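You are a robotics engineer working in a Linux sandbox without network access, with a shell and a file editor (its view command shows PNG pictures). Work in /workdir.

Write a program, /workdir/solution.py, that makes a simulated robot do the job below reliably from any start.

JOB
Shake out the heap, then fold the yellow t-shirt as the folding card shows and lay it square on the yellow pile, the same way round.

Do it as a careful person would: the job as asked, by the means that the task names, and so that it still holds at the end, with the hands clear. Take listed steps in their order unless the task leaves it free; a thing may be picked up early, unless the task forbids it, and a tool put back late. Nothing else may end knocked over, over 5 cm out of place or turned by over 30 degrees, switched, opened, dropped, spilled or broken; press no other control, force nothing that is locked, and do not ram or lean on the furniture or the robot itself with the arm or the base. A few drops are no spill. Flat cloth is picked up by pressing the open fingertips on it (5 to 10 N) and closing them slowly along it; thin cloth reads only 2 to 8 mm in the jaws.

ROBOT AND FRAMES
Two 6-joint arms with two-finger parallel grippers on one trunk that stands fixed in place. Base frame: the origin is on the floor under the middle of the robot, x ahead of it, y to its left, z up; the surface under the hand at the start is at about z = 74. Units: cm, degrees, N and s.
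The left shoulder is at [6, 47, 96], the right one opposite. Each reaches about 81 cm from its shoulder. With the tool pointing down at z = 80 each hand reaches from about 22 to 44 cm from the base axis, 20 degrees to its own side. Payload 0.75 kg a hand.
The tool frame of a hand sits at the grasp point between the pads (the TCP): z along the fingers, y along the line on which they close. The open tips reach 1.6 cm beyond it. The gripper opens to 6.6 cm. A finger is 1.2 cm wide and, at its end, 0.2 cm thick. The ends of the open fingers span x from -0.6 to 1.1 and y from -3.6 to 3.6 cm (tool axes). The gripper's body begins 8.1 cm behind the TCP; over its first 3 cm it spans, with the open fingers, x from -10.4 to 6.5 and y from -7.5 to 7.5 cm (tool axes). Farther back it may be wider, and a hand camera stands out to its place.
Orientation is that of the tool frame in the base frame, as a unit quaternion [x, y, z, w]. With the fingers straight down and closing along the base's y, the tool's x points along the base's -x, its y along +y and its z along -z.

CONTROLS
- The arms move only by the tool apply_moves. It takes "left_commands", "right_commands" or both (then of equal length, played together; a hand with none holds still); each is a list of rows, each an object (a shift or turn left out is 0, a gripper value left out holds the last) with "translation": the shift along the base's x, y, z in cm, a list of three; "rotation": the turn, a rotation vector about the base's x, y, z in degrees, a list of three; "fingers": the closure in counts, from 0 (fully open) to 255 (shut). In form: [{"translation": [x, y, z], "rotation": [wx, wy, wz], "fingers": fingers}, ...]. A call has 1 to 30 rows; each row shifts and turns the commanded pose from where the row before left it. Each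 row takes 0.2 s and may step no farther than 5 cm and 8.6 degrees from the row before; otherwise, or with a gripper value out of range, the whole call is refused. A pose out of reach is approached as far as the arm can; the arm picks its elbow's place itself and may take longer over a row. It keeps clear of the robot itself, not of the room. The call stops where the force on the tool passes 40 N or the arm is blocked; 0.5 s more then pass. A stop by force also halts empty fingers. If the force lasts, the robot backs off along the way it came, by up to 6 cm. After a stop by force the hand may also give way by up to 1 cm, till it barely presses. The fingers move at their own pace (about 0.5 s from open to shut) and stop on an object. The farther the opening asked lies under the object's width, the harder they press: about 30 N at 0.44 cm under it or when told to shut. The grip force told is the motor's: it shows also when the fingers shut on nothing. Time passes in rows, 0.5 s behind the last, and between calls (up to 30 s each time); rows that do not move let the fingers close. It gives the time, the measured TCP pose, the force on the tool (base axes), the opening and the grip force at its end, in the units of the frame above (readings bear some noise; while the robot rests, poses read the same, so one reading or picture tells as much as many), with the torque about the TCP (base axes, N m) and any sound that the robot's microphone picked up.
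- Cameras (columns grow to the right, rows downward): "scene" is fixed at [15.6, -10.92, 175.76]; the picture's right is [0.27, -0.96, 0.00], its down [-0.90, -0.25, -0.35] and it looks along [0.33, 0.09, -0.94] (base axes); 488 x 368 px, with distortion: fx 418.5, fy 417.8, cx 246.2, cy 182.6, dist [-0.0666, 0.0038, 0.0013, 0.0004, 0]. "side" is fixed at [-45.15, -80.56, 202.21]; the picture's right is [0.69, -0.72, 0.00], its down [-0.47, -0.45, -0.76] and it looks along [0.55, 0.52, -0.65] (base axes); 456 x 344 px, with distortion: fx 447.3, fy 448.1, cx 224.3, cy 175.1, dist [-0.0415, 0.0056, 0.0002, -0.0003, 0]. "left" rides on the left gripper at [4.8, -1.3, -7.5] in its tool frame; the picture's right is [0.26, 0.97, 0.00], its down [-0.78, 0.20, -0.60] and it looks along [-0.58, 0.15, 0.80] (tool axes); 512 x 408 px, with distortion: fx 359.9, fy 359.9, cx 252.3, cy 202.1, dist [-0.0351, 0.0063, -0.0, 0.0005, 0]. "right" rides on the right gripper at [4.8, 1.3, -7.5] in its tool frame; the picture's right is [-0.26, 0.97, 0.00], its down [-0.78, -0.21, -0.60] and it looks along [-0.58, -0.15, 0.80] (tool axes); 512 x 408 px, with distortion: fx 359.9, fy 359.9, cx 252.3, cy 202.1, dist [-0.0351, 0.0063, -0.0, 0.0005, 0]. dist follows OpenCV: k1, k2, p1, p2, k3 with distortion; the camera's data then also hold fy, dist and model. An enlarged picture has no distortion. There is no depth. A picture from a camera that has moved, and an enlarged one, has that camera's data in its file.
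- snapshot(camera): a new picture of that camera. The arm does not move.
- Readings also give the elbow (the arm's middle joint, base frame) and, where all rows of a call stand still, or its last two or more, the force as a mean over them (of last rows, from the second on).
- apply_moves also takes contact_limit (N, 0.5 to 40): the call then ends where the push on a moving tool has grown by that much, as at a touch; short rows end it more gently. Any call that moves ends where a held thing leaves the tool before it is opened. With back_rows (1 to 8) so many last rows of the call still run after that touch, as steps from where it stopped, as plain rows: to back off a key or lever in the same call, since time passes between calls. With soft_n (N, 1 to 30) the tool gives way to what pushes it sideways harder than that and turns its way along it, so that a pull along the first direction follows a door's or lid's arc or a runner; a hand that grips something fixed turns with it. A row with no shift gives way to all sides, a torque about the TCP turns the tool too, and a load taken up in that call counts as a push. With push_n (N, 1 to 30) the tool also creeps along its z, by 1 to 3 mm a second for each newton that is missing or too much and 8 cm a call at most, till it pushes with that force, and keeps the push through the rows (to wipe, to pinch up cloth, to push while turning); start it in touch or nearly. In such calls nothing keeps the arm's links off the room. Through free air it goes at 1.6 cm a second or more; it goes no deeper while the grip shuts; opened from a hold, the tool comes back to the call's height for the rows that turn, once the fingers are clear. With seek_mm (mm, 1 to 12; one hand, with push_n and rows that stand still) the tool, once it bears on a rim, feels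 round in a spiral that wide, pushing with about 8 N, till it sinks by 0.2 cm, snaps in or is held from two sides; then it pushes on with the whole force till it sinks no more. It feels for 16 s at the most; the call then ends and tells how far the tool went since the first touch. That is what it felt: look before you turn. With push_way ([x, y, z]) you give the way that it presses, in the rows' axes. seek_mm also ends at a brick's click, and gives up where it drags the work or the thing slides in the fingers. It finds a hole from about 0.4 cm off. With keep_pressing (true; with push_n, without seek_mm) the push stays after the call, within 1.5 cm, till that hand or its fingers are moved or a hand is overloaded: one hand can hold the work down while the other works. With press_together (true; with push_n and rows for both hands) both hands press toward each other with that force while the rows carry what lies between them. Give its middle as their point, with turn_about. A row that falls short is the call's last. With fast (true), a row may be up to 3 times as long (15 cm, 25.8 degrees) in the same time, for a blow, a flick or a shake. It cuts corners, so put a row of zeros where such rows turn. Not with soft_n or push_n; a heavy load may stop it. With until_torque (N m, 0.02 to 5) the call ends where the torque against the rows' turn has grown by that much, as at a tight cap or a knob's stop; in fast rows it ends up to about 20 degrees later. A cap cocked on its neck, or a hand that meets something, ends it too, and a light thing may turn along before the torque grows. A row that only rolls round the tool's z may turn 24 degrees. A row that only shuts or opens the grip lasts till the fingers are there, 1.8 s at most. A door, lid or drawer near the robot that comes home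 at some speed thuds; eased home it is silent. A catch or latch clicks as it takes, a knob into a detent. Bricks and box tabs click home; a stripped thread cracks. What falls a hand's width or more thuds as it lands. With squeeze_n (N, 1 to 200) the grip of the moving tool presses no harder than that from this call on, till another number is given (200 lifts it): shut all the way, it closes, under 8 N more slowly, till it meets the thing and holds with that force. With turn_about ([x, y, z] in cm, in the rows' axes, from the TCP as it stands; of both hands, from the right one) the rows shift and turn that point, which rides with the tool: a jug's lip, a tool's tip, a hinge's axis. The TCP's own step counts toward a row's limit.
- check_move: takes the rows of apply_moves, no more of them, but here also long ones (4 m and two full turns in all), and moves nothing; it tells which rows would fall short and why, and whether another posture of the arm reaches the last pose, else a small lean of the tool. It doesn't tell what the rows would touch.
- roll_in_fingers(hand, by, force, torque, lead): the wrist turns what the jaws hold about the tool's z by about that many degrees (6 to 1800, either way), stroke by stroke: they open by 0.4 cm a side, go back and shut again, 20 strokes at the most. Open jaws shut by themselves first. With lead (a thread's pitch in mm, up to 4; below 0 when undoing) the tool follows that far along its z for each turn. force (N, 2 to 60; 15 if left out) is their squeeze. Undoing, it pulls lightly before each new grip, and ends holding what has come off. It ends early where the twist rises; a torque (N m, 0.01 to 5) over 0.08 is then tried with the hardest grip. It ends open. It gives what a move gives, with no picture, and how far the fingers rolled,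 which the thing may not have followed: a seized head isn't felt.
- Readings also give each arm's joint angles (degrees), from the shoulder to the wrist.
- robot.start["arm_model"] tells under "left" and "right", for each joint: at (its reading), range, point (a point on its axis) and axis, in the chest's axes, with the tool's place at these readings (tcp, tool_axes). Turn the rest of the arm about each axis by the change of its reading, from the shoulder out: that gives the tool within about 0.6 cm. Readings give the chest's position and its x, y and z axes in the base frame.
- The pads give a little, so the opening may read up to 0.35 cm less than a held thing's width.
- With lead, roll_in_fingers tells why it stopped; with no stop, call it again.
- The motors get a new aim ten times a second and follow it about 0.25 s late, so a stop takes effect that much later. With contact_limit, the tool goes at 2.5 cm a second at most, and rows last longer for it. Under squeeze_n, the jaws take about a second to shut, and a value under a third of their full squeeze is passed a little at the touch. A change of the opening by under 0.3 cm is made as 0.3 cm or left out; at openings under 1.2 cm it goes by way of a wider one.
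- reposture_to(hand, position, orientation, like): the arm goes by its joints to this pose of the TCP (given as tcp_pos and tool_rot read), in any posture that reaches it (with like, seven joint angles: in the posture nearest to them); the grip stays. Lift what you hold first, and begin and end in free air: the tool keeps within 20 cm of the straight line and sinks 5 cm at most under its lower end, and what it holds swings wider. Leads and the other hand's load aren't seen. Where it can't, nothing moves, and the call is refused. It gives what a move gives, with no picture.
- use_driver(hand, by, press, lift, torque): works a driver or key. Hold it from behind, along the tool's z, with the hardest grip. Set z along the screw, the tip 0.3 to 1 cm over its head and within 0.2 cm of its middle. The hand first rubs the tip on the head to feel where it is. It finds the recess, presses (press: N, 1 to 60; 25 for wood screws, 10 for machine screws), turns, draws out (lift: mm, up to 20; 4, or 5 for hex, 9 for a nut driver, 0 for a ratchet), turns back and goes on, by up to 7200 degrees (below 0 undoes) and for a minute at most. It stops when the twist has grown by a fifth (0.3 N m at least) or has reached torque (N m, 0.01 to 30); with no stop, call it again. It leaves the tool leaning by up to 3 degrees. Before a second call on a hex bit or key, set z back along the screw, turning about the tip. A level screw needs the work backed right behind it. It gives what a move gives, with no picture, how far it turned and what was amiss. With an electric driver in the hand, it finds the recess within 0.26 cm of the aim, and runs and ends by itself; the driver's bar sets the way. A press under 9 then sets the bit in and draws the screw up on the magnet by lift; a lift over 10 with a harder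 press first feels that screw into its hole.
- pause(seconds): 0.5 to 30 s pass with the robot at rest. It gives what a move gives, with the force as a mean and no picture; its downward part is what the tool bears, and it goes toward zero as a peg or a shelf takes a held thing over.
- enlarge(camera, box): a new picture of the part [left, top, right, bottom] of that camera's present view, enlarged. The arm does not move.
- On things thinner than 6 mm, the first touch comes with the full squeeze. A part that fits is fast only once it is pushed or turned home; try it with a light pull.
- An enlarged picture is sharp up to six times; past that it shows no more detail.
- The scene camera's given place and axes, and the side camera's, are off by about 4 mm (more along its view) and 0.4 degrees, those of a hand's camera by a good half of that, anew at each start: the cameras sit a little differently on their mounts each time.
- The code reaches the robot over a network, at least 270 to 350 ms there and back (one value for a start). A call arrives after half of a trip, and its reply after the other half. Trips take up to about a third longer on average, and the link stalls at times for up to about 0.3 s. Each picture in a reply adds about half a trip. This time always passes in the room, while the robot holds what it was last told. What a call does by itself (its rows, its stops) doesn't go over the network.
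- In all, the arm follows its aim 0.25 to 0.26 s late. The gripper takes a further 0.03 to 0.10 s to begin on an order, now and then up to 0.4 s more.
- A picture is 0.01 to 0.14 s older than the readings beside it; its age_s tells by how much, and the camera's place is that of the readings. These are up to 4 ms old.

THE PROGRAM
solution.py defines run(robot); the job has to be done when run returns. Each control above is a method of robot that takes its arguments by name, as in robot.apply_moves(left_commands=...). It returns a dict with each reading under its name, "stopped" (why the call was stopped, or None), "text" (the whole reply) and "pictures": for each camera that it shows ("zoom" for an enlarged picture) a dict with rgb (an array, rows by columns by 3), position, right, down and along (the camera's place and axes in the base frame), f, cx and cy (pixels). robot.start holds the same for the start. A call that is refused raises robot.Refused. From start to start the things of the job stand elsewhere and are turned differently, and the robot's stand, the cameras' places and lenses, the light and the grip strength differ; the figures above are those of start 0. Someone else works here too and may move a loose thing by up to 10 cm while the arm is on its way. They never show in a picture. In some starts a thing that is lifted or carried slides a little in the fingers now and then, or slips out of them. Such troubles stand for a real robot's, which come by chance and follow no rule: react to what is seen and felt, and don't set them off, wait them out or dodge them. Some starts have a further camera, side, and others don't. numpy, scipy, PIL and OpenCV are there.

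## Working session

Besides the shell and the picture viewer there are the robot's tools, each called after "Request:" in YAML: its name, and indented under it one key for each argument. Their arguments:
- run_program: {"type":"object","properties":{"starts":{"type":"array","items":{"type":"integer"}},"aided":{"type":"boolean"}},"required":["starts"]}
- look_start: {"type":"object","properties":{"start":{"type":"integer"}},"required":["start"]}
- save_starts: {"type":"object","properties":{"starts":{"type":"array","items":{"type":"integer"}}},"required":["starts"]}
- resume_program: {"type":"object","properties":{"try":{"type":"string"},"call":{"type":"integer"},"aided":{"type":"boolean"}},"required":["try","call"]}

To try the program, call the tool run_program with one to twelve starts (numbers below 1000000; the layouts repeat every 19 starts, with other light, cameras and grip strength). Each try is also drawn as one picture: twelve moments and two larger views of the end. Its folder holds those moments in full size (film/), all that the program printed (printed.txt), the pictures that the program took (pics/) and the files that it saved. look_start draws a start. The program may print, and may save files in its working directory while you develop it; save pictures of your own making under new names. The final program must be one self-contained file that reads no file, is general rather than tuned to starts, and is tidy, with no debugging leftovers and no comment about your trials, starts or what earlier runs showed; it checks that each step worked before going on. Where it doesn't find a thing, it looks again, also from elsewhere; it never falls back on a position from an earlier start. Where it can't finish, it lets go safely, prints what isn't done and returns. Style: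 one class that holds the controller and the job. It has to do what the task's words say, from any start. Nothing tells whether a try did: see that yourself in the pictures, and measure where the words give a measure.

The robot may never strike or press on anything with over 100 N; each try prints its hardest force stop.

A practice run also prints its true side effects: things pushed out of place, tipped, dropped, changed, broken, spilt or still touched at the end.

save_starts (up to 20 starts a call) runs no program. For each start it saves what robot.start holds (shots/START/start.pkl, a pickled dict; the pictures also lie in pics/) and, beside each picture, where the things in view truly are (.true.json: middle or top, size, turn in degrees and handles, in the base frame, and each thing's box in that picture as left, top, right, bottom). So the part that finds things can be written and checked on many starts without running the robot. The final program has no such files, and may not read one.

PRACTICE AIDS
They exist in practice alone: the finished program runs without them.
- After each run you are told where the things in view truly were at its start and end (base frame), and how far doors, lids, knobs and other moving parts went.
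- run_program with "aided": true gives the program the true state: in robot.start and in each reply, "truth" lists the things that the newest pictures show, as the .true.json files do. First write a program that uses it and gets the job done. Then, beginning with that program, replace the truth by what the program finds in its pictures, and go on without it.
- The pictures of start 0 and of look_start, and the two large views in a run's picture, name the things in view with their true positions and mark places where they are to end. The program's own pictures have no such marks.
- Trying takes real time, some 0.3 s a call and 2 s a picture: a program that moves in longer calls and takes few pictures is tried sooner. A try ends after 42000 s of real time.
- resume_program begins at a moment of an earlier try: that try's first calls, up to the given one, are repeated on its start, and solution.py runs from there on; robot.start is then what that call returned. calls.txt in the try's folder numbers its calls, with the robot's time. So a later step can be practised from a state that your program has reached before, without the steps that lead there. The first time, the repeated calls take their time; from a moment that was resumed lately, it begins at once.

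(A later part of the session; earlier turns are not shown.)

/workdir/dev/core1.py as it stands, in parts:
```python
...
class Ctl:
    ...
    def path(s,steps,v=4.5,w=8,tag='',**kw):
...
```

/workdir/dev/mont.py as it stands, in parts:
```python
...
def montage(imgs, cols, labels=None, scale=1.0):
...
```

View /workdir/tmp/a.png

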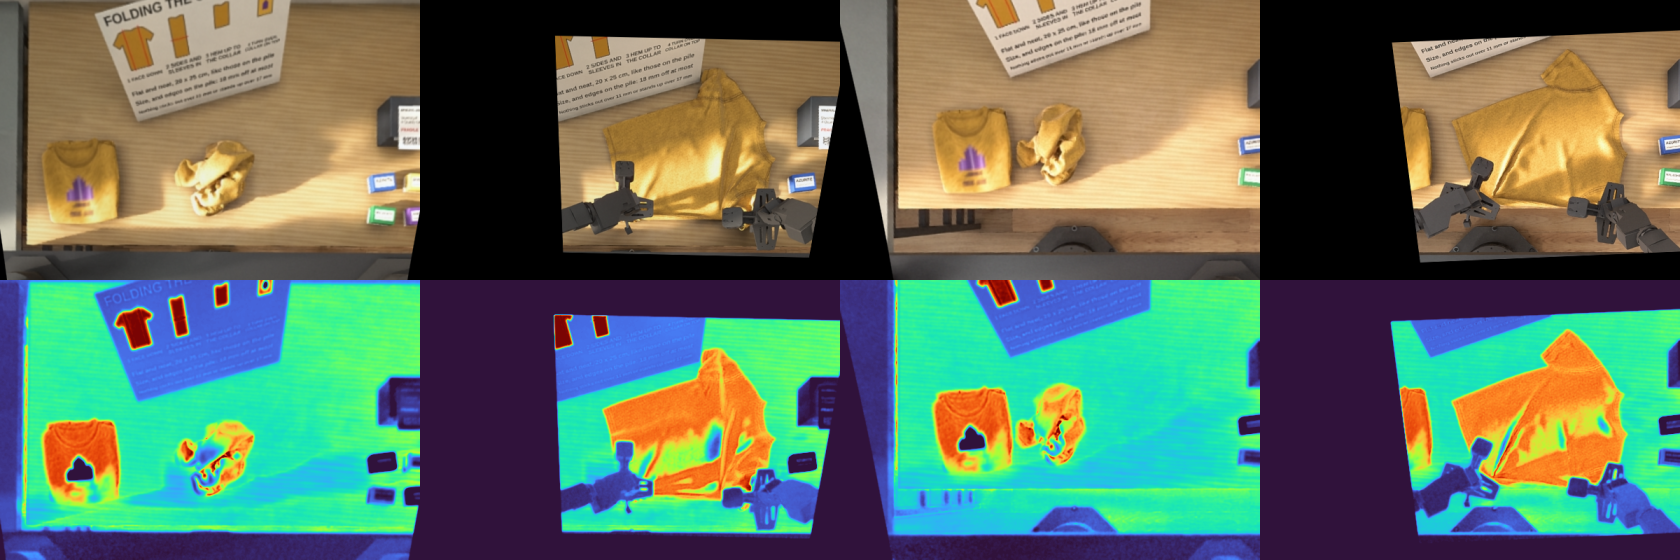

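```bash
cd /workdir; ls; ls dev tmp runs | head -150; cat dev/core2.py
```

```text
dev
pics
runs
shots
solution.py
start0
tmp
dev:
core0.py
core1.py
core2.py
e1.py
e2.py
e3.py
e4.py
e5.py
e6.py
geo.py
mock.py
mont.py

runs:
002_start0
003_start0
004_start0
004_start11
004_start15
004_start3
004_start6
004_start9
006_start0
006_start11
006_start27
006_start3
006_start6
006_start9
007_start26
007_start45
007_start5
008_start0
008_start1
008_start11
008_start12
008_start14
008_start16
008_start17
008_start26
008_start3
008_start4
008_start5
008_start9
009_start17
009_start5

tmp:
a.png
b.png
m1.png
m2.png
m5.py
mock
import time, os, sys, pickle
import numpy as np, cv2
from scipy import ndimage
from scipy.spatial.transform import Rotation as Rot

HANDS=('left','right')
TABLE=74.0
UP=np.array([0,0,1.])
SHOULDER={'left':np.array([6,47,96.]),'right':np.array([6,-47,96.])}
UPPER_ARM,FOREARM,HAND,TIP=30.6,30.0,20.0,1.6
DOWN=Rot.from_quat([0,1,0,0])
def norm(v): return np.linalg.norm(v,axis=-1)
def unit(v):
    v=np.asarray(v,float); return v/norm(v)
def heading(deg): return np.stack([np.cos(np.radians(deg)),np.sin(np.radians(deg))],-1)
def bearing(v): return np.degrees(np.arctan2(v[1],v[0]))
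def wrap(a,period=360): return (a+period/2)%period-period/2
def at(p,z): return np.array([p[0],p[1],z],float)
def swing(tilt):
    tilt=np.asarray(tilt,float)
    return Rot.from_rotvec(np.stack([tilt[...,1],-tilt[...,0],0*tilt[...,0]],-1),degrees=True)
def orientation(q): return swing(q[3:5])*Rot.from_euler('z',q[5],degrees=True)*DOWN
def arm_can(h,tip,tilts,stretch=57.5):
    d=swing(tilts).apply(-UP)
    w=tip-(HAND+TIP)*d-SHOULDER[h]; r=norm(w); flat=norm(w[...,:2])
    pitch=np.arctan2(w[...,2],flat)-np.arccos(np.clip((FOREARM**2+r*r-UPPER_ARM**2)/(2*FOREARM*r),-1,1))
    out=(d[...,:2]*w[...,:2]).sum(-1)/flat
    along=out*np.cos(pitch)+d[...,2]*np.sin(pitch); below=out*np.sin(pitch)-d[...,2]*np.cos(pitch)
    return (r<=stretch)&(flat>14)&(along<np.cos(np.radians(15)))&(along>-.4)&(below>0)
LEANS=np.array(sorted(np.arange(-60,130.5,.5),key=abs))
def within_reach(h,q):
    q=np.array(q,float)
    for _ in range(200):
        tilts=q[3:5]+LEANS[:,None]*unit(q[:2]-SHOULDER[h][:2])
        for stretch in(57.5,58.2,58.8):
            ok=arm_can(h,q[:3],tilts,stretch)
            if ok.any():
                q[3:5]=tilts[ok.argmax()]; return q
        away=q[:3]-SHOULDER[h]
        q[:2]-=.25*unit(away[:2])*np.sign(norm(away)-45)
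    return q
def project(pic, P):
    d=np.asarray(P,float)-np.asarray(pic['position'])
    z=d@np.asarray(pic['along']); x=d@np.asarray(pic['right'])/z; y=d@np.asarray(pic['down'])/z
    if pic.get('dist') is not None:
        k1,k2,p1,p2,k3=pic['dist']; r2=x*x+y*y; g=1+k1*r2+k2*r2*r2+k3*r2**3
        x,y=x*g+2*p1*x*y+p2*(r2+2*x*x), y*g+p1*(r2+2*y*y)+2*p2*x*y
    return np.stack([pic['f']*x+pic['cx'], pic.get('fy',pic['f'])*y+pic['cy']],-1)
X1,Y1,PX,NR,NC=90.,60.,5,400,600
def cell(p): p=np.asarray(p,float); return np.stack([(Y1-p[...,1])*PX,(X1-p[...,0])*PX],-1)
def place(c): c=np.asarray(c,float); return np.stack([X1-c[...,1]/PX,Y1-c[...,0]/PX],-1)
GRID=place(np.stack(np.meshgrid(np.arange(NC),np.arange(NR)),-1))
def ortho(pic,z=TABLE+.4):
    uv=project(pic,np.dstack([GRID,np.full(GRID.shape[:2],z)])).astype(np.float32)
    return cv2.remap(pic['rgb'],uv[...,0],uv[...,1],cv2.INTER_LINEAR)
def chroma(im):
    im=cv2.GaussianBlur(im.astype(np.float32),(0,0),.8)+4
    return np.log(im[...,0]*im[...,1])/2-np.log(im[...,2])
def disc(r): n=2*int(round(r*PX))+1; return cv2.getStructuringElement(cv2.MORPH_ELLIPSE,(n,n))
def counts(opening): return int(round(255*(1-opening/6.6)))

class Ctl:
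    def __init__(s,robot):
        s.robot=robot; s.r=robot.start; s.t0=time.time(); s.n=0; s.nv=0
        s.aim={}; s.cmd={}
        for h in HANDS: s.sync(h)
        s.lf=open('log.txt','w',buffering=1)
        s.scene=None; s.mode=0
    def say(s,*a): print(*a,file=s.lf)
    def rot(s,h): return Rot.from_quat(s.r[h+'_tool_rot'])
    def tip(s,h): return np.array(s.r[h+'_tcp_pos'])+TIP*s.rot(h).apply(UP)
    def width(s,h): return s.r[h+'_gripper_width']
    def radial(s,h,p): return bearing(np.asarray(p)[:2]-SHOULDER[h][:2])
    def sync(s,h):
        d=s.rot(h).apply(UP); tilt=d[:2]/max(norm(d[:2]),1e-9)*np.degrees(np.arctan2(norm(d[:2]),-d[2]))
        az=s.radial(h,s.tip(h))
        twist=az+wrap(bearing((swing(tilt).inv()*s.rot(h)).apply([-1,0,0]))-az)
        s.cmd[h]=np.r_[s.tip(h),tilt,twist]; s.aim[h]=s.cmd[h].copy()
    def pose(s,h,p=None,z=None,tilt=None,twist=None):
        q=np.full(6,np.nan)
        if p is not None: q[:len(p)]=p
        if z is not None: q[2]=z
        if tilt is not None: q[3:5]=tilt
        if twist is not None: q[5]=twist
        return q
    def log(s,tag='',hands=HANDS):
        r=s.r
        s.say(f"[{s.n}] {tag} wall {time.time()-s.t0:.0f} t {r['time_s']}",r['stopped'] or '', r['text'].split('time_s')[0].strip()[:300] if not r['stopped'] else '')
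        for h in hands:
            s.say('    ',h[0],np.round(s.tip(h),1),'err',np.round(s.tip(h)-s.cmd[h][:3],2),'lean',round(norm(s.cmd[h][3:5])),'clamp',round(norm(s.cmd[h][:3]-s.aim[h][:3]),1),'F',r[h+'_contact_force'],'w',r[h+'_gripper_width'],r[h+'_grasp_force'],'q',np.round(r[h+'_joint angles']).astype(int))
        for t in r.get('truth') or []:
            if t['name']=='yellow t-shirt':
                s.T=t; s.say('     T',t['own_corners'],'neck',t['neck'],'open',t['lies_open'],'top',t['top_z'])
    def call(s,name,**kw):
        r=getattr(s.robot,name)(**kw); s.n+=1
        if 'left_tcp_pos' in r: s.r=r
        return r
    def rows(s,leg,hands,speed):
        """One leg (hand -> pose or list of poses; fingers, rows, speed) as rows for each hand."""
        speed=leg.get('speed',speed); turn=22 if speed>4.6 else 7.5
        keys={h:np.vstack([s.aim[h],leg.get(h,s.aim[h])]) for h in hands}
        keys={h:np.where(np.isnan(k),s.aim[h],k) for h,k in keys.items()}
        n=max(int(max(norm(np.diff(k[:,:3],axis=0)).sum()/1.5,norm(np.diff(k[:,3:],axis=0)).sum()/4,len(k)))+1 for k in keys.values())
        def sample(k,where,grid): return np.stack([np.interp(where,grid,c) for c in k.T],-1)
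        path={h:np.array([s.cmd[h]]+[within_reach(h,q) if h in leg else s.cmd[h] for q in sample(k,np.linspace(0,1,n+1)[1:],np.linspace(0,1,len(k)))]) for h,k in keys.items()}
        effort=np.max([np.maximum(norm(np.diff(p[:,:3],axis=0))/speed,(norm(np.diff(p[:,3:5],axis=0))+abs(np.diff(p[:,5])))/turn) for p in path.values()],0)
        effort=np.r_[0,np.cumsum(effort+1e-6)]
        m=max(int(np.ceil(effort[-1])),leg.get('rows',1)); out={}
        for h in hands:
            qs=sample(path[h],np.linspace(0,effort[-1],m+1),effort)
            R=[orientation(q) for q in qs]; tcp=[q[:3]-TIP*r.apply(UP) for q,r in zip(qs,R)]
            out[h]=[{'translation':(tcp[i+1]-tcp[i]).tolist(),'rotation':(R[i+1]*R[i].inv()).as_rotvec(degrees=True).tolist()} for i in range(m)]
            opening=leg.get('open'); opening=opening.get(h) if isinstance(opening,dict) else opening
            if opening is not None: out[h][0]['fingers']=counts(opening)
            s.aim[h],s.cmd[h]=keys[h][-1].copy(),qs[-1]
        return out
    def move(s,*legs,speed=4.5,hands=None,tag='',**kw):
        hands=hands or [h for h in HANDS if any(h in leg for leg in legs)]
        parts=[s.rows(leg,hands,speed) for leg in legs]
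        rows={h:sum((p[h] for p in parts),[]) for h in hands}
        if max(leg.get('speed',speed) for leg in legs)>4.6: kw['fast']=True
        for i in range(0,len(rows[hands[0]]),30):
            s.call('apply_moves',**{h+'_commands':rows[h][i:i+30] for h in hands},**kw)
            if s.r['stopped']: break
        s.log(tag,hands)
        for h in hands:
            if s.r['stopped'] or ('push_n' not in kw and norm(s.tip(h)-s.cmd[h][:3])>3.5):
                s.say('!! resync',h); s.sync(h)
        return not s.r['stopped']
    def snap(s,cam='scene'):
        p=s.call('snapshot',camera=cam)['pictures'][cam]
        if cam=='scene': s.scene=p
        return p
    def zoom_on(s,pts,cam='scene'):
        ref=s.robot.start['pictures'][cam] if s.scene is None or cam!='scene' else s.scene
        uv=project(ref,np.array(pts,float)); H,W=ref['rgb'].shape[:2]
        lo=np.clip(uv.min(0),0,[W-8,H-8]); hi=np.clip(uv.max(0),lo+8,[W,H])
        return s.call('enlarge',camera=cam,box=[int(lo[0]),int(lo[1]),int(hi[0]),int(hi[1])])['pictures']['zoom']
    def zoom_at(s,p,half,cam='scene'):
        return s.zoom_on([at(np.asarray(p)[:2]+[i*half,j*half],p[2] if len(p)>2 else TABLE) for i,j in((1,0),(-1,0),(0,1),(0,-1))],cam)
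    def save(s,name,im):
        s.nv+=1; cv2.imwrite(f'v{s.nv:02d}_{name}.png',im[:,:,::-1])
    def park(s,*hands):
        hands=hands or HANDS
        P={'left':[20,62,104],'right':[20,-66,104]}
        s.move({h:s.pose(h,z=max(s.aim[h][2],88)) for h in hands},{h:s.pose(h,P[h],tilt=0,twist=s.radial(h,P[h])) for h in hands},speed=12,tag='park')
    def grip_pose(s,h,p,across=None,z=TABLE,turn=0,care=1):
        """Fingertips level at p, closing as nearly along the bearing across as the arm allows."""
        az=s.radial(h,p); want=az if across is None else az+wrap(across-90-az-turn,180)+turn
        twist,lean=(g.ravel() for g in np.meshgrid(az+np.arange(-110,111,2.5),np.arange(-30,47.,1)))
        ok=arm_can(h,at(p,z),lean[:,None]*heading(twist),57.4)
        if not ok.any(): ok=arm_can(h,at(p,z),lean[:,None]*heading(twist),58.7)
        if not ok.any(): return None
        k=np.argmin(np.where(ok,care*abs(twist-want)+.5*abs(lean),1e9))
        return np.r_[p[:2],z,lean[k]*heading(twist[k]),twist[k]]
    def pinch(s,grips,opening=3.5,force=6,clear=12):
        hands=list(grips)
        def above(d): return {h:grips[h]+[0,0,d,0,0,0] for h in hands}
        s.move(dict(above(clear),open=opening,speed=12),{'rows':1},dict(above(1.8),speed=3.5),tag='over')
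        fix={h:s.aim[h]+np.r_[(s.cmd[h][:3]-s.tip(h))-[0,0,.9],0,0,0] for h in hands}
        side={h:np.r_[.06*heading(grips[h][5]),0,0,0,0] for h in hands}
        steps=[dict({h:fix[h]+side[h]*(k%2) for h in hands},open=w) for k,w in enumerate(np.linspace(opening,0,int(opening/.55)+1)[1:],1)]
        if s.mode==0:
            s.move(fix,{'rows':3},*steps,{'rows':2},push_n=force,push_way=[0,0,-1],tag='pinch0')
        elif s.mode==1:
            s.move(fix,{'rows':3},{'open':0},push_n=force,push_way=[0,0,-1],squeeze_n=60,tag='pinch1')
        else:
            s.move({h:fix[h]-[0,0,.9,0,0,0] for h in hands},{'rows':1},tag='press')
            for k in range(4):
                light=[h for h in hands if s.r[h+'_contact_force'][2]<3.5]
                if not light: break
                s.move({h:s.aim[h]-[0,0,.4,0,0,0] for h in light},tag='press')
            fix={h:s.aim[h].copy() for h in hands}
            steps=[dict({h:fix[h]+side[h]*(k%2) for h in hands},open=w) for k,w in enumerate(np.linspace(opening,0,int(opening/.55)+1)[1:],1)]
            s.move(*steps,{'rows':1},tag='pinch2')
        if s.mode<2:
            for h in hands: s.cmd[h][2]=s.aim[h][2]=s.tip(h)[2]-.6
        return [h for h in hands if s.width(h)<.05]
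    def release(s,*hands,opening=3.0,rise=8):
        s.move({'open':opening},{h:s.pose(h,z=s.aim[h][2]+rise) for h in hands},speed=3,tag='release')
```

```bash
cd /workdir; cat dev/e5.py; cat dev/e6.py; cat dev/geo.py; cat dev/mont.py
```

```text
LAY={0:(25,-52.6),1:(25,-52.6),2:(25,-52.6),3:(25,-52.6),4:(20,-47.6),5:(25,-42.6),6:(25,-52.6),7:(30,-37.6),8:(20,-47.6),9:(30,-57.6),10:(20,-47.6),11:(25,-62.6),12:(20,-37.6),14:(30,-57.6),15:(20,-47.6),16:(25,-42.6),17:(20,-47.6),18:(25,-42.6)}
def rigid(A,B):
    a,b=A.mean(0),B.mean(0); A=A-a; B=B-b
    th=np.arctan2((A[:,0]*B[:,1]-A[:,1]*B[:,0]).sum(),(A*B).sum()); R=np.array([[np.cos(th),-np.sin(th)],[np.sin(th),np.cos(th)]])
    return R,b-R@a,norm(A@R.T-B)
class Exp(Ctl):
    def C(s,i): return np.array(s.T['own_corners'][i])
    def look(s,name,side=False):
        pic=s.zoom_on([[18,s.yl+12,74],[18,s.box-6,74],[78,s.yl+12,74],[78,s.box-6,74]])
        im=ortho(pic).copy()
        for i,c in enumerate([(0,160,0),(0,90,0),(0,255,255),(0,120,255)]): cv2.circle(im,tuple(int(v) for v in cell(s.C(i)[:2])),4,c,1)
        cv2.circle(im,tuple(int(v) for v in cell(s.T['neck'][:2])),4,(255,255,255),1)
        s.save(name,im); s.say('  look',name,s.n,s.T['corners'])
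        if side: s.snap('side')
        return pic
    def carry(s,h,p,tilt=0):
        az=s.radial(h,p); return s.pose(h,p,tilt=tilt,twist=np.clip(s.aim[h][5],az-70,az+70))
    def shake(s,hands,amp=12,n=2):
        top={h:s.aim[h].copy() for h in hands}; low={h:top[h]-[0,0,amp,0,0,0] for h in hands}
        s.move(*[low,{},top,{}]*n,speed=14,tag='shake')
    def take(s,grips,**kw):
        """grips: hand -> (corner xy, interior direction, inset)"""
        for k in range(3):
            G={}
            for h,(p,u,inset) in grips.items():
                g=s.grip_pose(h,p[:2]+unit(u[:2])*(inset+.8*k),bearing(u),care=1 if inset<1.5 else .15)
                if g is None: s.say('!! unreachable',h,p); return False
                G[h]=g
            s.say('  grips',{h:np.round(g,1).tolist() for h,g in G.items()})
            mode=s.mode
            if k: s.mode=0
            miss=s.pinch(G,**kw); s.mode=mode
            if not miss: return True
            s.say('!! miss',miss); s.release(*miss); grips={h:grips[h] for h in miss}
        return False
    def near(s,h,i): return norm(s.C(i)-s.tip(h))<6
    def unfold(s):
        mid=np.array(s.T['centre'][:2]); S=2 if not s.cycle else int(2+(s.C(3)[2]>s.C(2)[2]+.3))
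        H,S2=S-2,5-S
        if s.grip_pose('right',s.C(S)) is None or norm(s.C(S)[:2]-SHOULDER['right'][:2])>72:
            if not s.take({'left':(s.C(S),mid-s.C(S)[:2],2.0)}): return False
            x=max(38,s.edge+12)
            s.move({'left':s.pose('left',z=82),'speed':4},{'left':s.carry('left',[x,5,112])},{'left':s.carry('left',[x,-14,112])},{'left':s.carry('left',[x,-14,94])},{'left':s.carry('left',[x,3,76]),'speed':4},speed=7,tag='shift')
            s.release('left'); s.park('left'); s.look('shift'); mid=np.array(s.T['centre'][:2])
        if not s.take({'right':(s.C(S),mid-s.C(S)[:2],2.0)}): return False
        x=max(40,s.edge+14); y0=min(s.pile_edge-4,10); y1=max(y0-50,s.box+3)
        s.move({'right':s.pose('right',z=82),'speed':4},{'right':s.carry('right',[41,-15,142])},speed=10,tag='lift')
        if not s.near('right',S): s.say('!! not S')
        s.shake(['right'])
        s.move({'right':s.carry('right',[x,y0,132]),'speed':7},{},{'right':s.pose('right',z=125)},{'right':s.carry('right',[x,y1,TABLE+15+(50-y0+y1)])},tag='line')
        s.look('line')
        if not s.take({'left':(s.C(H),s.tip('right')-s.C(H),1.8)}): return False
        yl=min(s.pile_edge-3,8); D=51
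        def both(x,z,zr=None,yr=yl-D): return {'left':s.carry('left',[x,yl,z]),'right':s.carry('right',[x,yr,zr or z])}
        s.move({'left':s.pose('left',z=80),'speed':3},both(44,100),both(46,124),speed=8,tag='raise')
        s.shake(HANDS)
        s.snap('side')
        s.move(both(60,112),both(s.edge+14,88,90),both(s.edge+3,77,80,max(yl-D+2,s.box+3)),tag='diag')
        s.release('right'); s.park('right'); s.look('diag')
        s.S2,s.H=S2,H
        if s.C(S2)[0]<s.edge+26 or not s.near('left',H):
            s.say('!! diag failed'); s.release('left'); s.park('left'); return False
        inner=(s.C(S)+s.C(H))/2-s.C(S2)
        return s.take({'right':(s.C(S2),inner,1.8)})
    def side_lay(s,tau,drag=3):
        n,a=heading(s.psi),heading(s.psi-90); O=s.hem+36*a
        w=-n*np.cos(np.radians(tau))-a*np.sin(np.radians(tau))
        G={'right':O-23.3*n-.8*a,'left':O-13.8*n-34.0*a}; low=w@(O+26*n); gap=norm(G['right']-G['left'])
        def stage(s0,lift=0,back=0):
            P={}
            for h in HANDS:
                d=w@G[h]-s0; P[h]=at(G[h]-w*(max(d,0)+drag*(1-(s0-low)/50)-back),TABLE+1.2+max(d,0)+lift)
            lim=s.card-3
            L=P['left'].copy(); L[0]=min(L[0],lim); L=within_reach('left',s.carry('left',L))[:3]
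            R=P['right']; R=within_reach('right',s.carry('right',R))[:3]
            if R[0]<23: R[2]+=23-R[0]; R[0]=23
            v=R-L
            if norm(v)>gap: R[1]=L[1]-np.sqrt(gap**2-v[0]**2-v[2]**2)
            return {'left':s.carry('left',L),'right':s.carry('right',R)}
        top=stage(low,14,22)
        s.move({h:s.pose(h,z=s.aim[h][2]+5) for h in HANDS},top,speed=7,tag='hold')
        s.shake(HANDS)
        s.snap('side'); s.snap()
        path=[stage(s0) for s0 in np.arange(low,w@G['right']+1,2.)]
        s.move(stage(low,2),{'rows':2},{h:[p[h] for p in path] for h in HANDS},speed=4,tag='sidelay')
        s.look('side',True)
    def frame(s,far):
        A=np.array([[16,-36.3],[26,0],[0,9],[-16,-36.3]]); B=np.array([s.C(far-2+(1 if far==2 else -1))[:2],s.C(far)[:2],s.T['neck'][:2],s.C(far-2)[:2]])
        R,t,res=rigid(A*[1,-1],B); s.say('  fit',np.round(t,1),round(bearing(R[:,0]),1),np.round(res,1))
        return t,R[:,0],-R[:,1],res.max()
    def fold_side(s,O,n,a,sign,F=10.4):
        legs={}
        for h,(u,v) in{'right':(23.3,-.8),'left':(13.8,-34.2)}.items():
            end=at(O+sign*(2*F+.4-u)*n+v*a,TABLE+1.6); q0=s.aim[h]; q1=s.carry(h,end,tilt=sign*s.flean*n)
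            t=np.linspace(0,np.pi,12)[1:,None]
            legs[h]=q0+(q1-q0)*(1-np.cos(t))/2+np.sin(t)*[0,0,.55*(u-F)+1,0,0,0]
        s.move(legs,speed=3,tag='fold')
        s.release(*HANDS); s.park()
    def go(s):
        start=int(os.getcwd().split('start')[-1]) if 'start' in os.getcwd() else 0
        s.edge,s.box=LAY[start%19]; s.box+=3.1
        s.mode,tau,s.flean,opening,drag=VAR.get(start,(0,0,30,3.5,3))
        s.park(); r=s.call('snapshot',camera='scene'); s.scene=r['pictures']['scene']
        T={t['name']:t for t in s.robot.start['truth'][::-1]}; T.update({t['name']:t for t in s.r['truth'][::-1]})
        pl=T['folded yellow t-shirt']; pc=np.array(pl['centre'][:2]); c=heading(pl['yaw']+90)
        s.pile_edge=pc[1]-12.2*abs(c[1])-10.8*abs(c[0]); s.card={4:60,17:60,12:64}.get(start%19,66)
        s.yl=max(s.box+49.5,min(s.pile_edge-6.5,6)); s.psi=10-max(0,s.yl-6)*.9; s.hem=np.array([max(41,s.edge+14),s.yl])
        s.say('var',VAR.get(start),'pile',pc,pl['yaw'],'hem',s.hem)
        s.zoom_at(at(pc,78),18); s.zoom_at(s.T['centre'],20)
        cal=[]
        for h,P,tl in(('right',[50,-25,92],60),('left',[48,8,92],-60)):
            s.move({h:s.pose(h,P,tilt=[0,tl],twist=s.radial(h,P)),'open':0},speed=12,tag='cal')
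            cal.append((h,s.tip(h),s.r[h+'_tool_rot'],s.zoom_at(s.tip(h),9))); s.park(h)
        pickle.dump(cal,open('cal.pkl','wb'))
        for s.cycle in range(2):
            if s.unfold(): break
            if time.time()-s.t0>1800: return
            s.release(*HANDS); s.park()
        else: return
        far=5-s.S2
        for k in range(2):
            s.side_lay(tau,drag)
            O,n,a,err=s.frame(far)
            if err<3: break
        else: return
        s.fold_side(O,n,a,-1); s.look('fold1')
        if not s.take({'right':(s.C(far),-n-.5*a,1.8),'left':(s.C(3-far),a-n,1.9)},opening=opening): return
        s.fold_side(O,n,a,1); s.look('fold2',True)
        if not s.take({'right':(O-36.3*a,a,1.0)},opening=opening): return
        q0=s.aim['right']; q1=s.pose('right',at(O+9.8*a,TABLE+2),tilt=-20*a,twist=q0[5])
        t=np.linspace(0,np.pi,20)[1:,None]
        s.move({'right':q0+(q1-q0)*(1-np.cos(t))/2+np.sin(t)*[0,0,11,0,0,0]},speed=3.5,tag='hemfold')
        s.release('right'); s.park('right'); s.look('fold3',True)
        e=s.edge_of(O,n,a)
        d=(2-e[1])/-a[1]
        if not s.take({'right':(e,a,1.0)},opening=opening): return
        g=s.grip_pose('right',s.aim['right'][:2]-d*a,bearing(a),turn=0); g[2]=TABLE+1
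        s.move({'right':s.pose('right',z=TABLE+1.5)},{'right':g},speed=3.5,tag='drag')
        s.release('right'); s.park('right'); s.look('drag')
        e=s.edge_of(O,n,a)
        if not s.take({'left':(e,a,1.0)},opening=opening): return
        tw=s.aim['left'][5]+wrap(bearing(c)-bearing(-a))
        end=pc-(12.2-2.3)*c
        s.move({'left':s.pose('left',z=78),'speed':2},{'left':s.pose('left',z=106,tilt=0)},{'left':s.pose('left',end+25*c,twist=tw)},speed=3.5,tag='hang')
        s.zoom_at(at(s.tip('left'),92),22); s.zoom_at(at(s.tip('left'),92),22,'side')
        s.move({'left':s.pose('left',z=78.1+23.5)},{'left':s.pose('left',at(end,78.1+1.8),tilt=15*c)},speed=3,tag='place')
        s.release('left'); s.park('left')
        pic=s.zoom_at(at(pc,78),20); s.save('end',ortho(pic,79)); s.zoom_at(at(pc,78),20,'side'); s.log('end'); s.say(s.T)
    def edge_of(s,O,n,a):
        K=np.array(s.T['corners'])[:,:2]; K=K[np.argsort(K@a)]; return K[:2].mean(0)
VAR={0:(0,0,30,3.5,3),1:(1,8,30,3.5,3),3:(2,0,0,3.5,3),4:(0,8,0,2.5,3),5:(1,0,30,2.5,3),26:(2,8,30,2.5,3),9:(0,0,0,3.5,0),11:(1,0,0,2.5,6),12:(2,0,30,3.5,6),14:(0,8,30,2.5,6),16:(1,8,0,3.5,0),17:(2,0,30,2.5,0)}
def run(robot):
    Exp(robot).go()
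def run(robot):
    s=Ctl(robot); s.park(); s.snap()
    def piles(tag):
        P=[t for t in s.r['truth'] if t['name']=='folded yellow t-shirt']
        s.say('  P',tag,[(t['centre'],t['yaw'],t['tilt']) for t in P]); return P[0]
    s.call('pause',seconds=.5)
    pl=[t for t in robot.start['truth'] if t['name']=='folded yellow t-shirt'][0]
    pc=np.array(pl['centre'][:2]); r=heading(pl['yaw']); home=pc.copy()
    for sign,d in((1,11),(-1,11)):
        u=r*sign; p=pc-u*14.5; tw=s.radial('left',p); tw+=wrap(bearing(u)-tw,180)
        s.move({'left':s.pose('left',at(p,90),tilt=0,twist=tw),'open':6.6,'speed':10},{},{'left':s.pose('left',z=74.8),'speed':3.5},tag='down')
        for k in range(3):
            ok=s.move({'left':s.pose('left',pc-u*(11.3-d*k/2))},speed=1.2,tag='push'); s.snap(); s.call('pause',seconds=.5); pl=piles('push')
            if not ok or norm(s.r['left_contact_force'])>25: break
        s.move({'left':s.pose('left',s.aim['left'][:2]-u*2.5)},{'left':s.pose('left',z=90)},tag='up')
        pc=np.array(pl['centre'][:2]); r=heading(pl['yaw'])
    s.park(); s.snap(); s.call('pause',seconds=.5); piles('end')
import numpy as np, cv2, pickle, json
def project(pic, P):
    P=np.asarray(P,float)
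    d=P-np.asarray(pic['position'])
    z=d@np.asarray(pic['along']); x=d@np.asarray(pic['right'])/z; y=d@np.asarray(pic['down'])/z
    if pic.get('dist') is not None:
        k1,k2,p1,p2,k3=pic['dist']; r2=x*x+y*y; g=1+k1*r2+k2*r2*r2+k3*r2**3
        x,y=x*g+2*p1*x*y+p2*(r2+2*x*x), y*g+p1*(r2+2*y*y)+2*p2*x*y
    return np.stack([pic['f']*x+pic['cx'], pic.get('fy',pic['f'])*y+pic['cy']],-1)
def ortho(pic,z=74,x0=10,x1=95,y0=-70,y1=70,s=4):
    xs=x1-(np.arange(int((x1-x0)*s))+.5)/s; ys=y1-(np.arange(int((y1-y0)*s))+.5)/s
    X,Y=np.meshgrid(xs,ys,indexing='ij')
    uv=project(pic,np.stack([X,Y,np.full_like(X,z)],-1)).astype(np.float32)
    return cv2.remap(pic['rgb'],uv[...,0],uv[...,1],cv2.INTER_CUBIC)
def grid(im,x0=10,x1=95,y0=-70,y1=70,s=4,step=10):
    im=im.copy()
    for x in range(int(np.ceil(x0/step))*step,int(x1)+1,step):
        r=int((x1-x)*s); 
        cv2.putText(im,str(x),(0,r),0,0.35,(255,0,0),1)
        for y in range(int(np.ceil(y0/step))*step,int(y1)+1,step):
            c=int((y1-y)*s); cv2.circle(im,(c,r),1,(255,0,0),-1)
    for y in range(int(np.ceil(y0/step))*step,int(y1)+1,step):
        cv2.putText(im,str(y),(int((y1-y)*s)-8,im.shape[0]-3),0,0.35,(255,0,0),1)
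    return im
def load_pic(path):
    d=json.load(open(path[:-4]+'.json')); d['rgb']=cv2.imread(path)[:,:,::-1].copy(); return d
import cv2, numpy as np, sys
def montage(imgs, cols, labels=None, scale=1.0):
    h=max(i.shape[0] for i in imgs); w=max(i.shape[1] for i in imgs)
    rows=(len(imgs)+cols-1)//cols
    M=np.zeros((rows*h,cols*w,3),np.uint8)
    for k,i in enumerate(imgs):
        r,c=divmod(k,cols)
        M[r*h:r*h+i.shape[0],c*w:c*w+i.shape[1]]=i
        if labels: cv2.putText(M,str(labels[k]),(c*w+4,r*h+18),0,0.6,(0,0,255),2)
    if scale!=1: M=cv2.resize(M,None,fx=scale,fy=scale,interpolation=cv2.INTER_AREA)
    return M
if __name__=='__main__':
    out=sys.argv[1]; cols=int(sys.argv[2]); scale=float(sys.argv[3]); fs=sys.argv[4:]
    cv2.imwrite(out,montage([cv2.imread(f) for f in fs],cols,[f.split('/')[-1][:-4] for f in fs],scale))
```

View /workdir/start0/pics/000_scene.png

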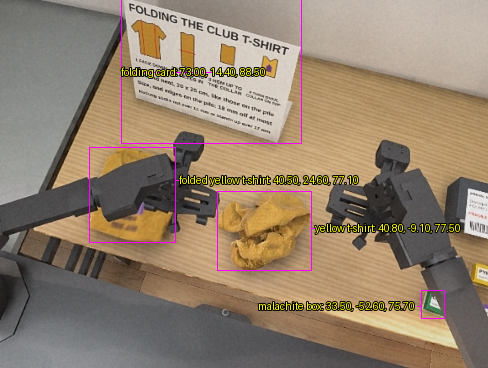

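```bash
cd /workdir; ls runs/008_start26 runs/008_start26/pics | head -100; cat > tmp/a.py <<'E'
import sys; sys.path.insert(0,'dev')
import pickle, numpy as np, cv2
from mont import montage
ims=[];lab=[]
for s in range(19):
    d=pickle.load(open(f'shots/{s}/start.pkl','rb'))
    ims.append(d['pictures']['scene']['rgb'][:,:,::-1].copy()); lab.append(f"{s} {'side' in d['pictures']}")
cv2.imwrite('tmp/a.png',montage(ims,5,lab,.8))
E
python tmp/a.py
```

```text
runs/008_start26:
cal.pkl
calls.txt
film
film.png
log.txt
pics
printed.txt
solution.py
v01_shift.png
v02_line.png
v03_line.png
v04_diag.png
v05_side.png
v06_fold1.png
v07_fold2.png
v08_fold3.png

runs/008_start26/pics:
000_left.json
000_left.png
000_right.json
000_right.png
000_scene.json
000_scene.png
000_side.json
000_side.png
002_scene.json
002_scene.png
003_zoom.json
003_zoom.png
004_zoom.json
004_zoom.png
006_zoom.json
006_zoom.png
010_zoom.json
010_zoom.png
021_zoom.json
021_zoom.png
032_zoom.json
032_zoom.png
045_zoom.json
045_zoom.png
053_side.json
053_side.png
058_zoom.json
058_zoom.png
066_side.json
066_side.png
067_scene.json
067_scene.png
071_zoom.json
071_zoom.png
072_side.json
072_side.png
077_zoom.json
077_zoom.png
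089_zoom.json
089_zoom.png
090_side.json
090_side.png
106_zoom.json
106_zoom.png
107_side.json
107_side.png
```

View /workdir/tmp/a.png

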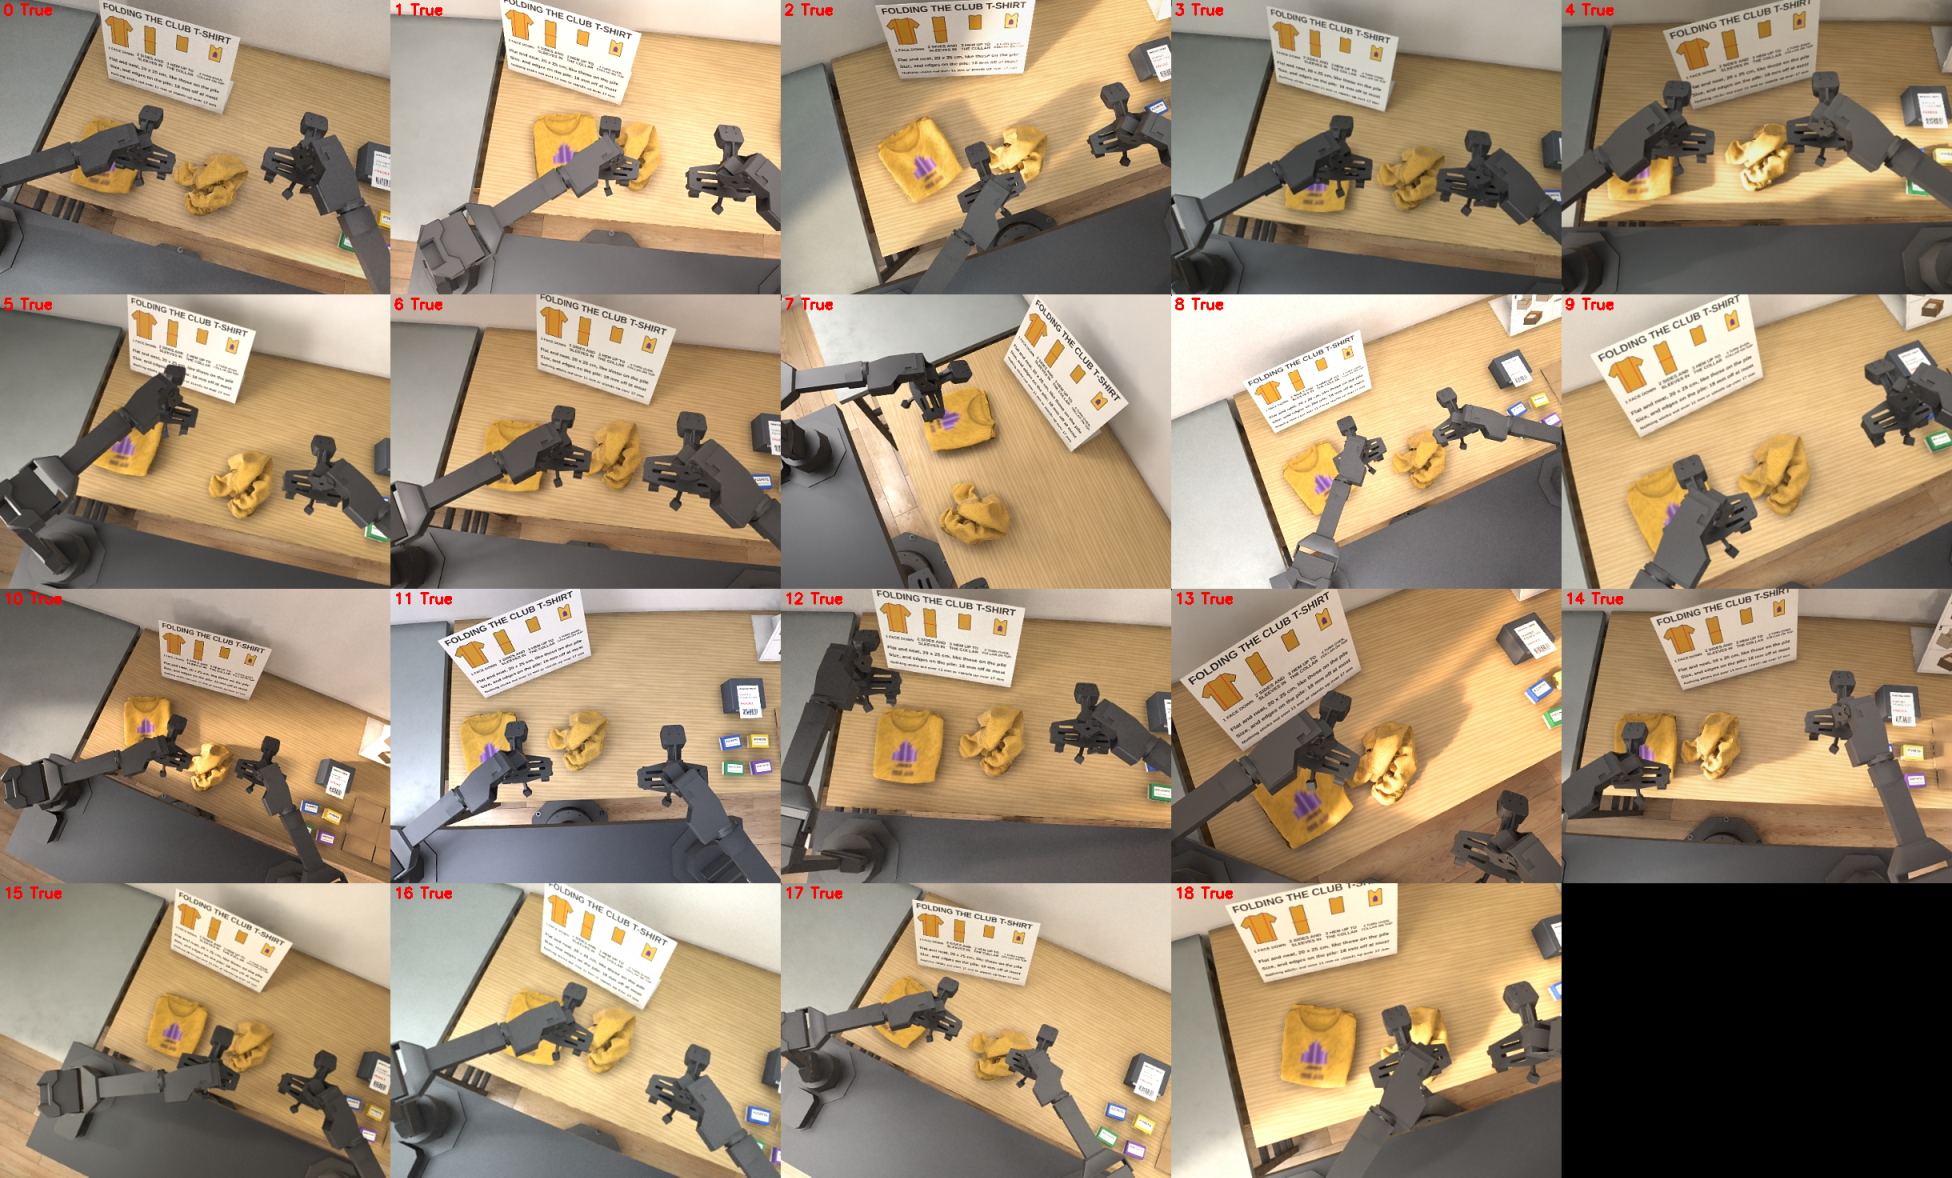

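```bash
cd /workdir; python dev/mont.py tmp/a.png 3 1 runs/008_start26/v0[3-8]*.png; python - <<'E'
import pickle
for s in list(range(38))+[45]:
    d=pickle.load(open(f'shots/{s}/start.pkl','rb')); print(s,'side' in d['pictures'],end='; ')
E
```

```text
0 True; 1 True; 2 True; 3 True; 4 True; 5 True; 6 True; 7 True; 8 True; 9 True; 10 True; 11 True; 12 True; 13 True; 14 True; 15 True; 16 True; 17 True; 18 True; 19 True; 20 True; 21 True; 22 True; 23 True; 24 True; 25 True; 26 True; 27 True; 28 True; 29 True; 30 True; 31 True; 32 True; 33 True; 34 True; 35 True; 36 True; 37 True; 45 True; 
```

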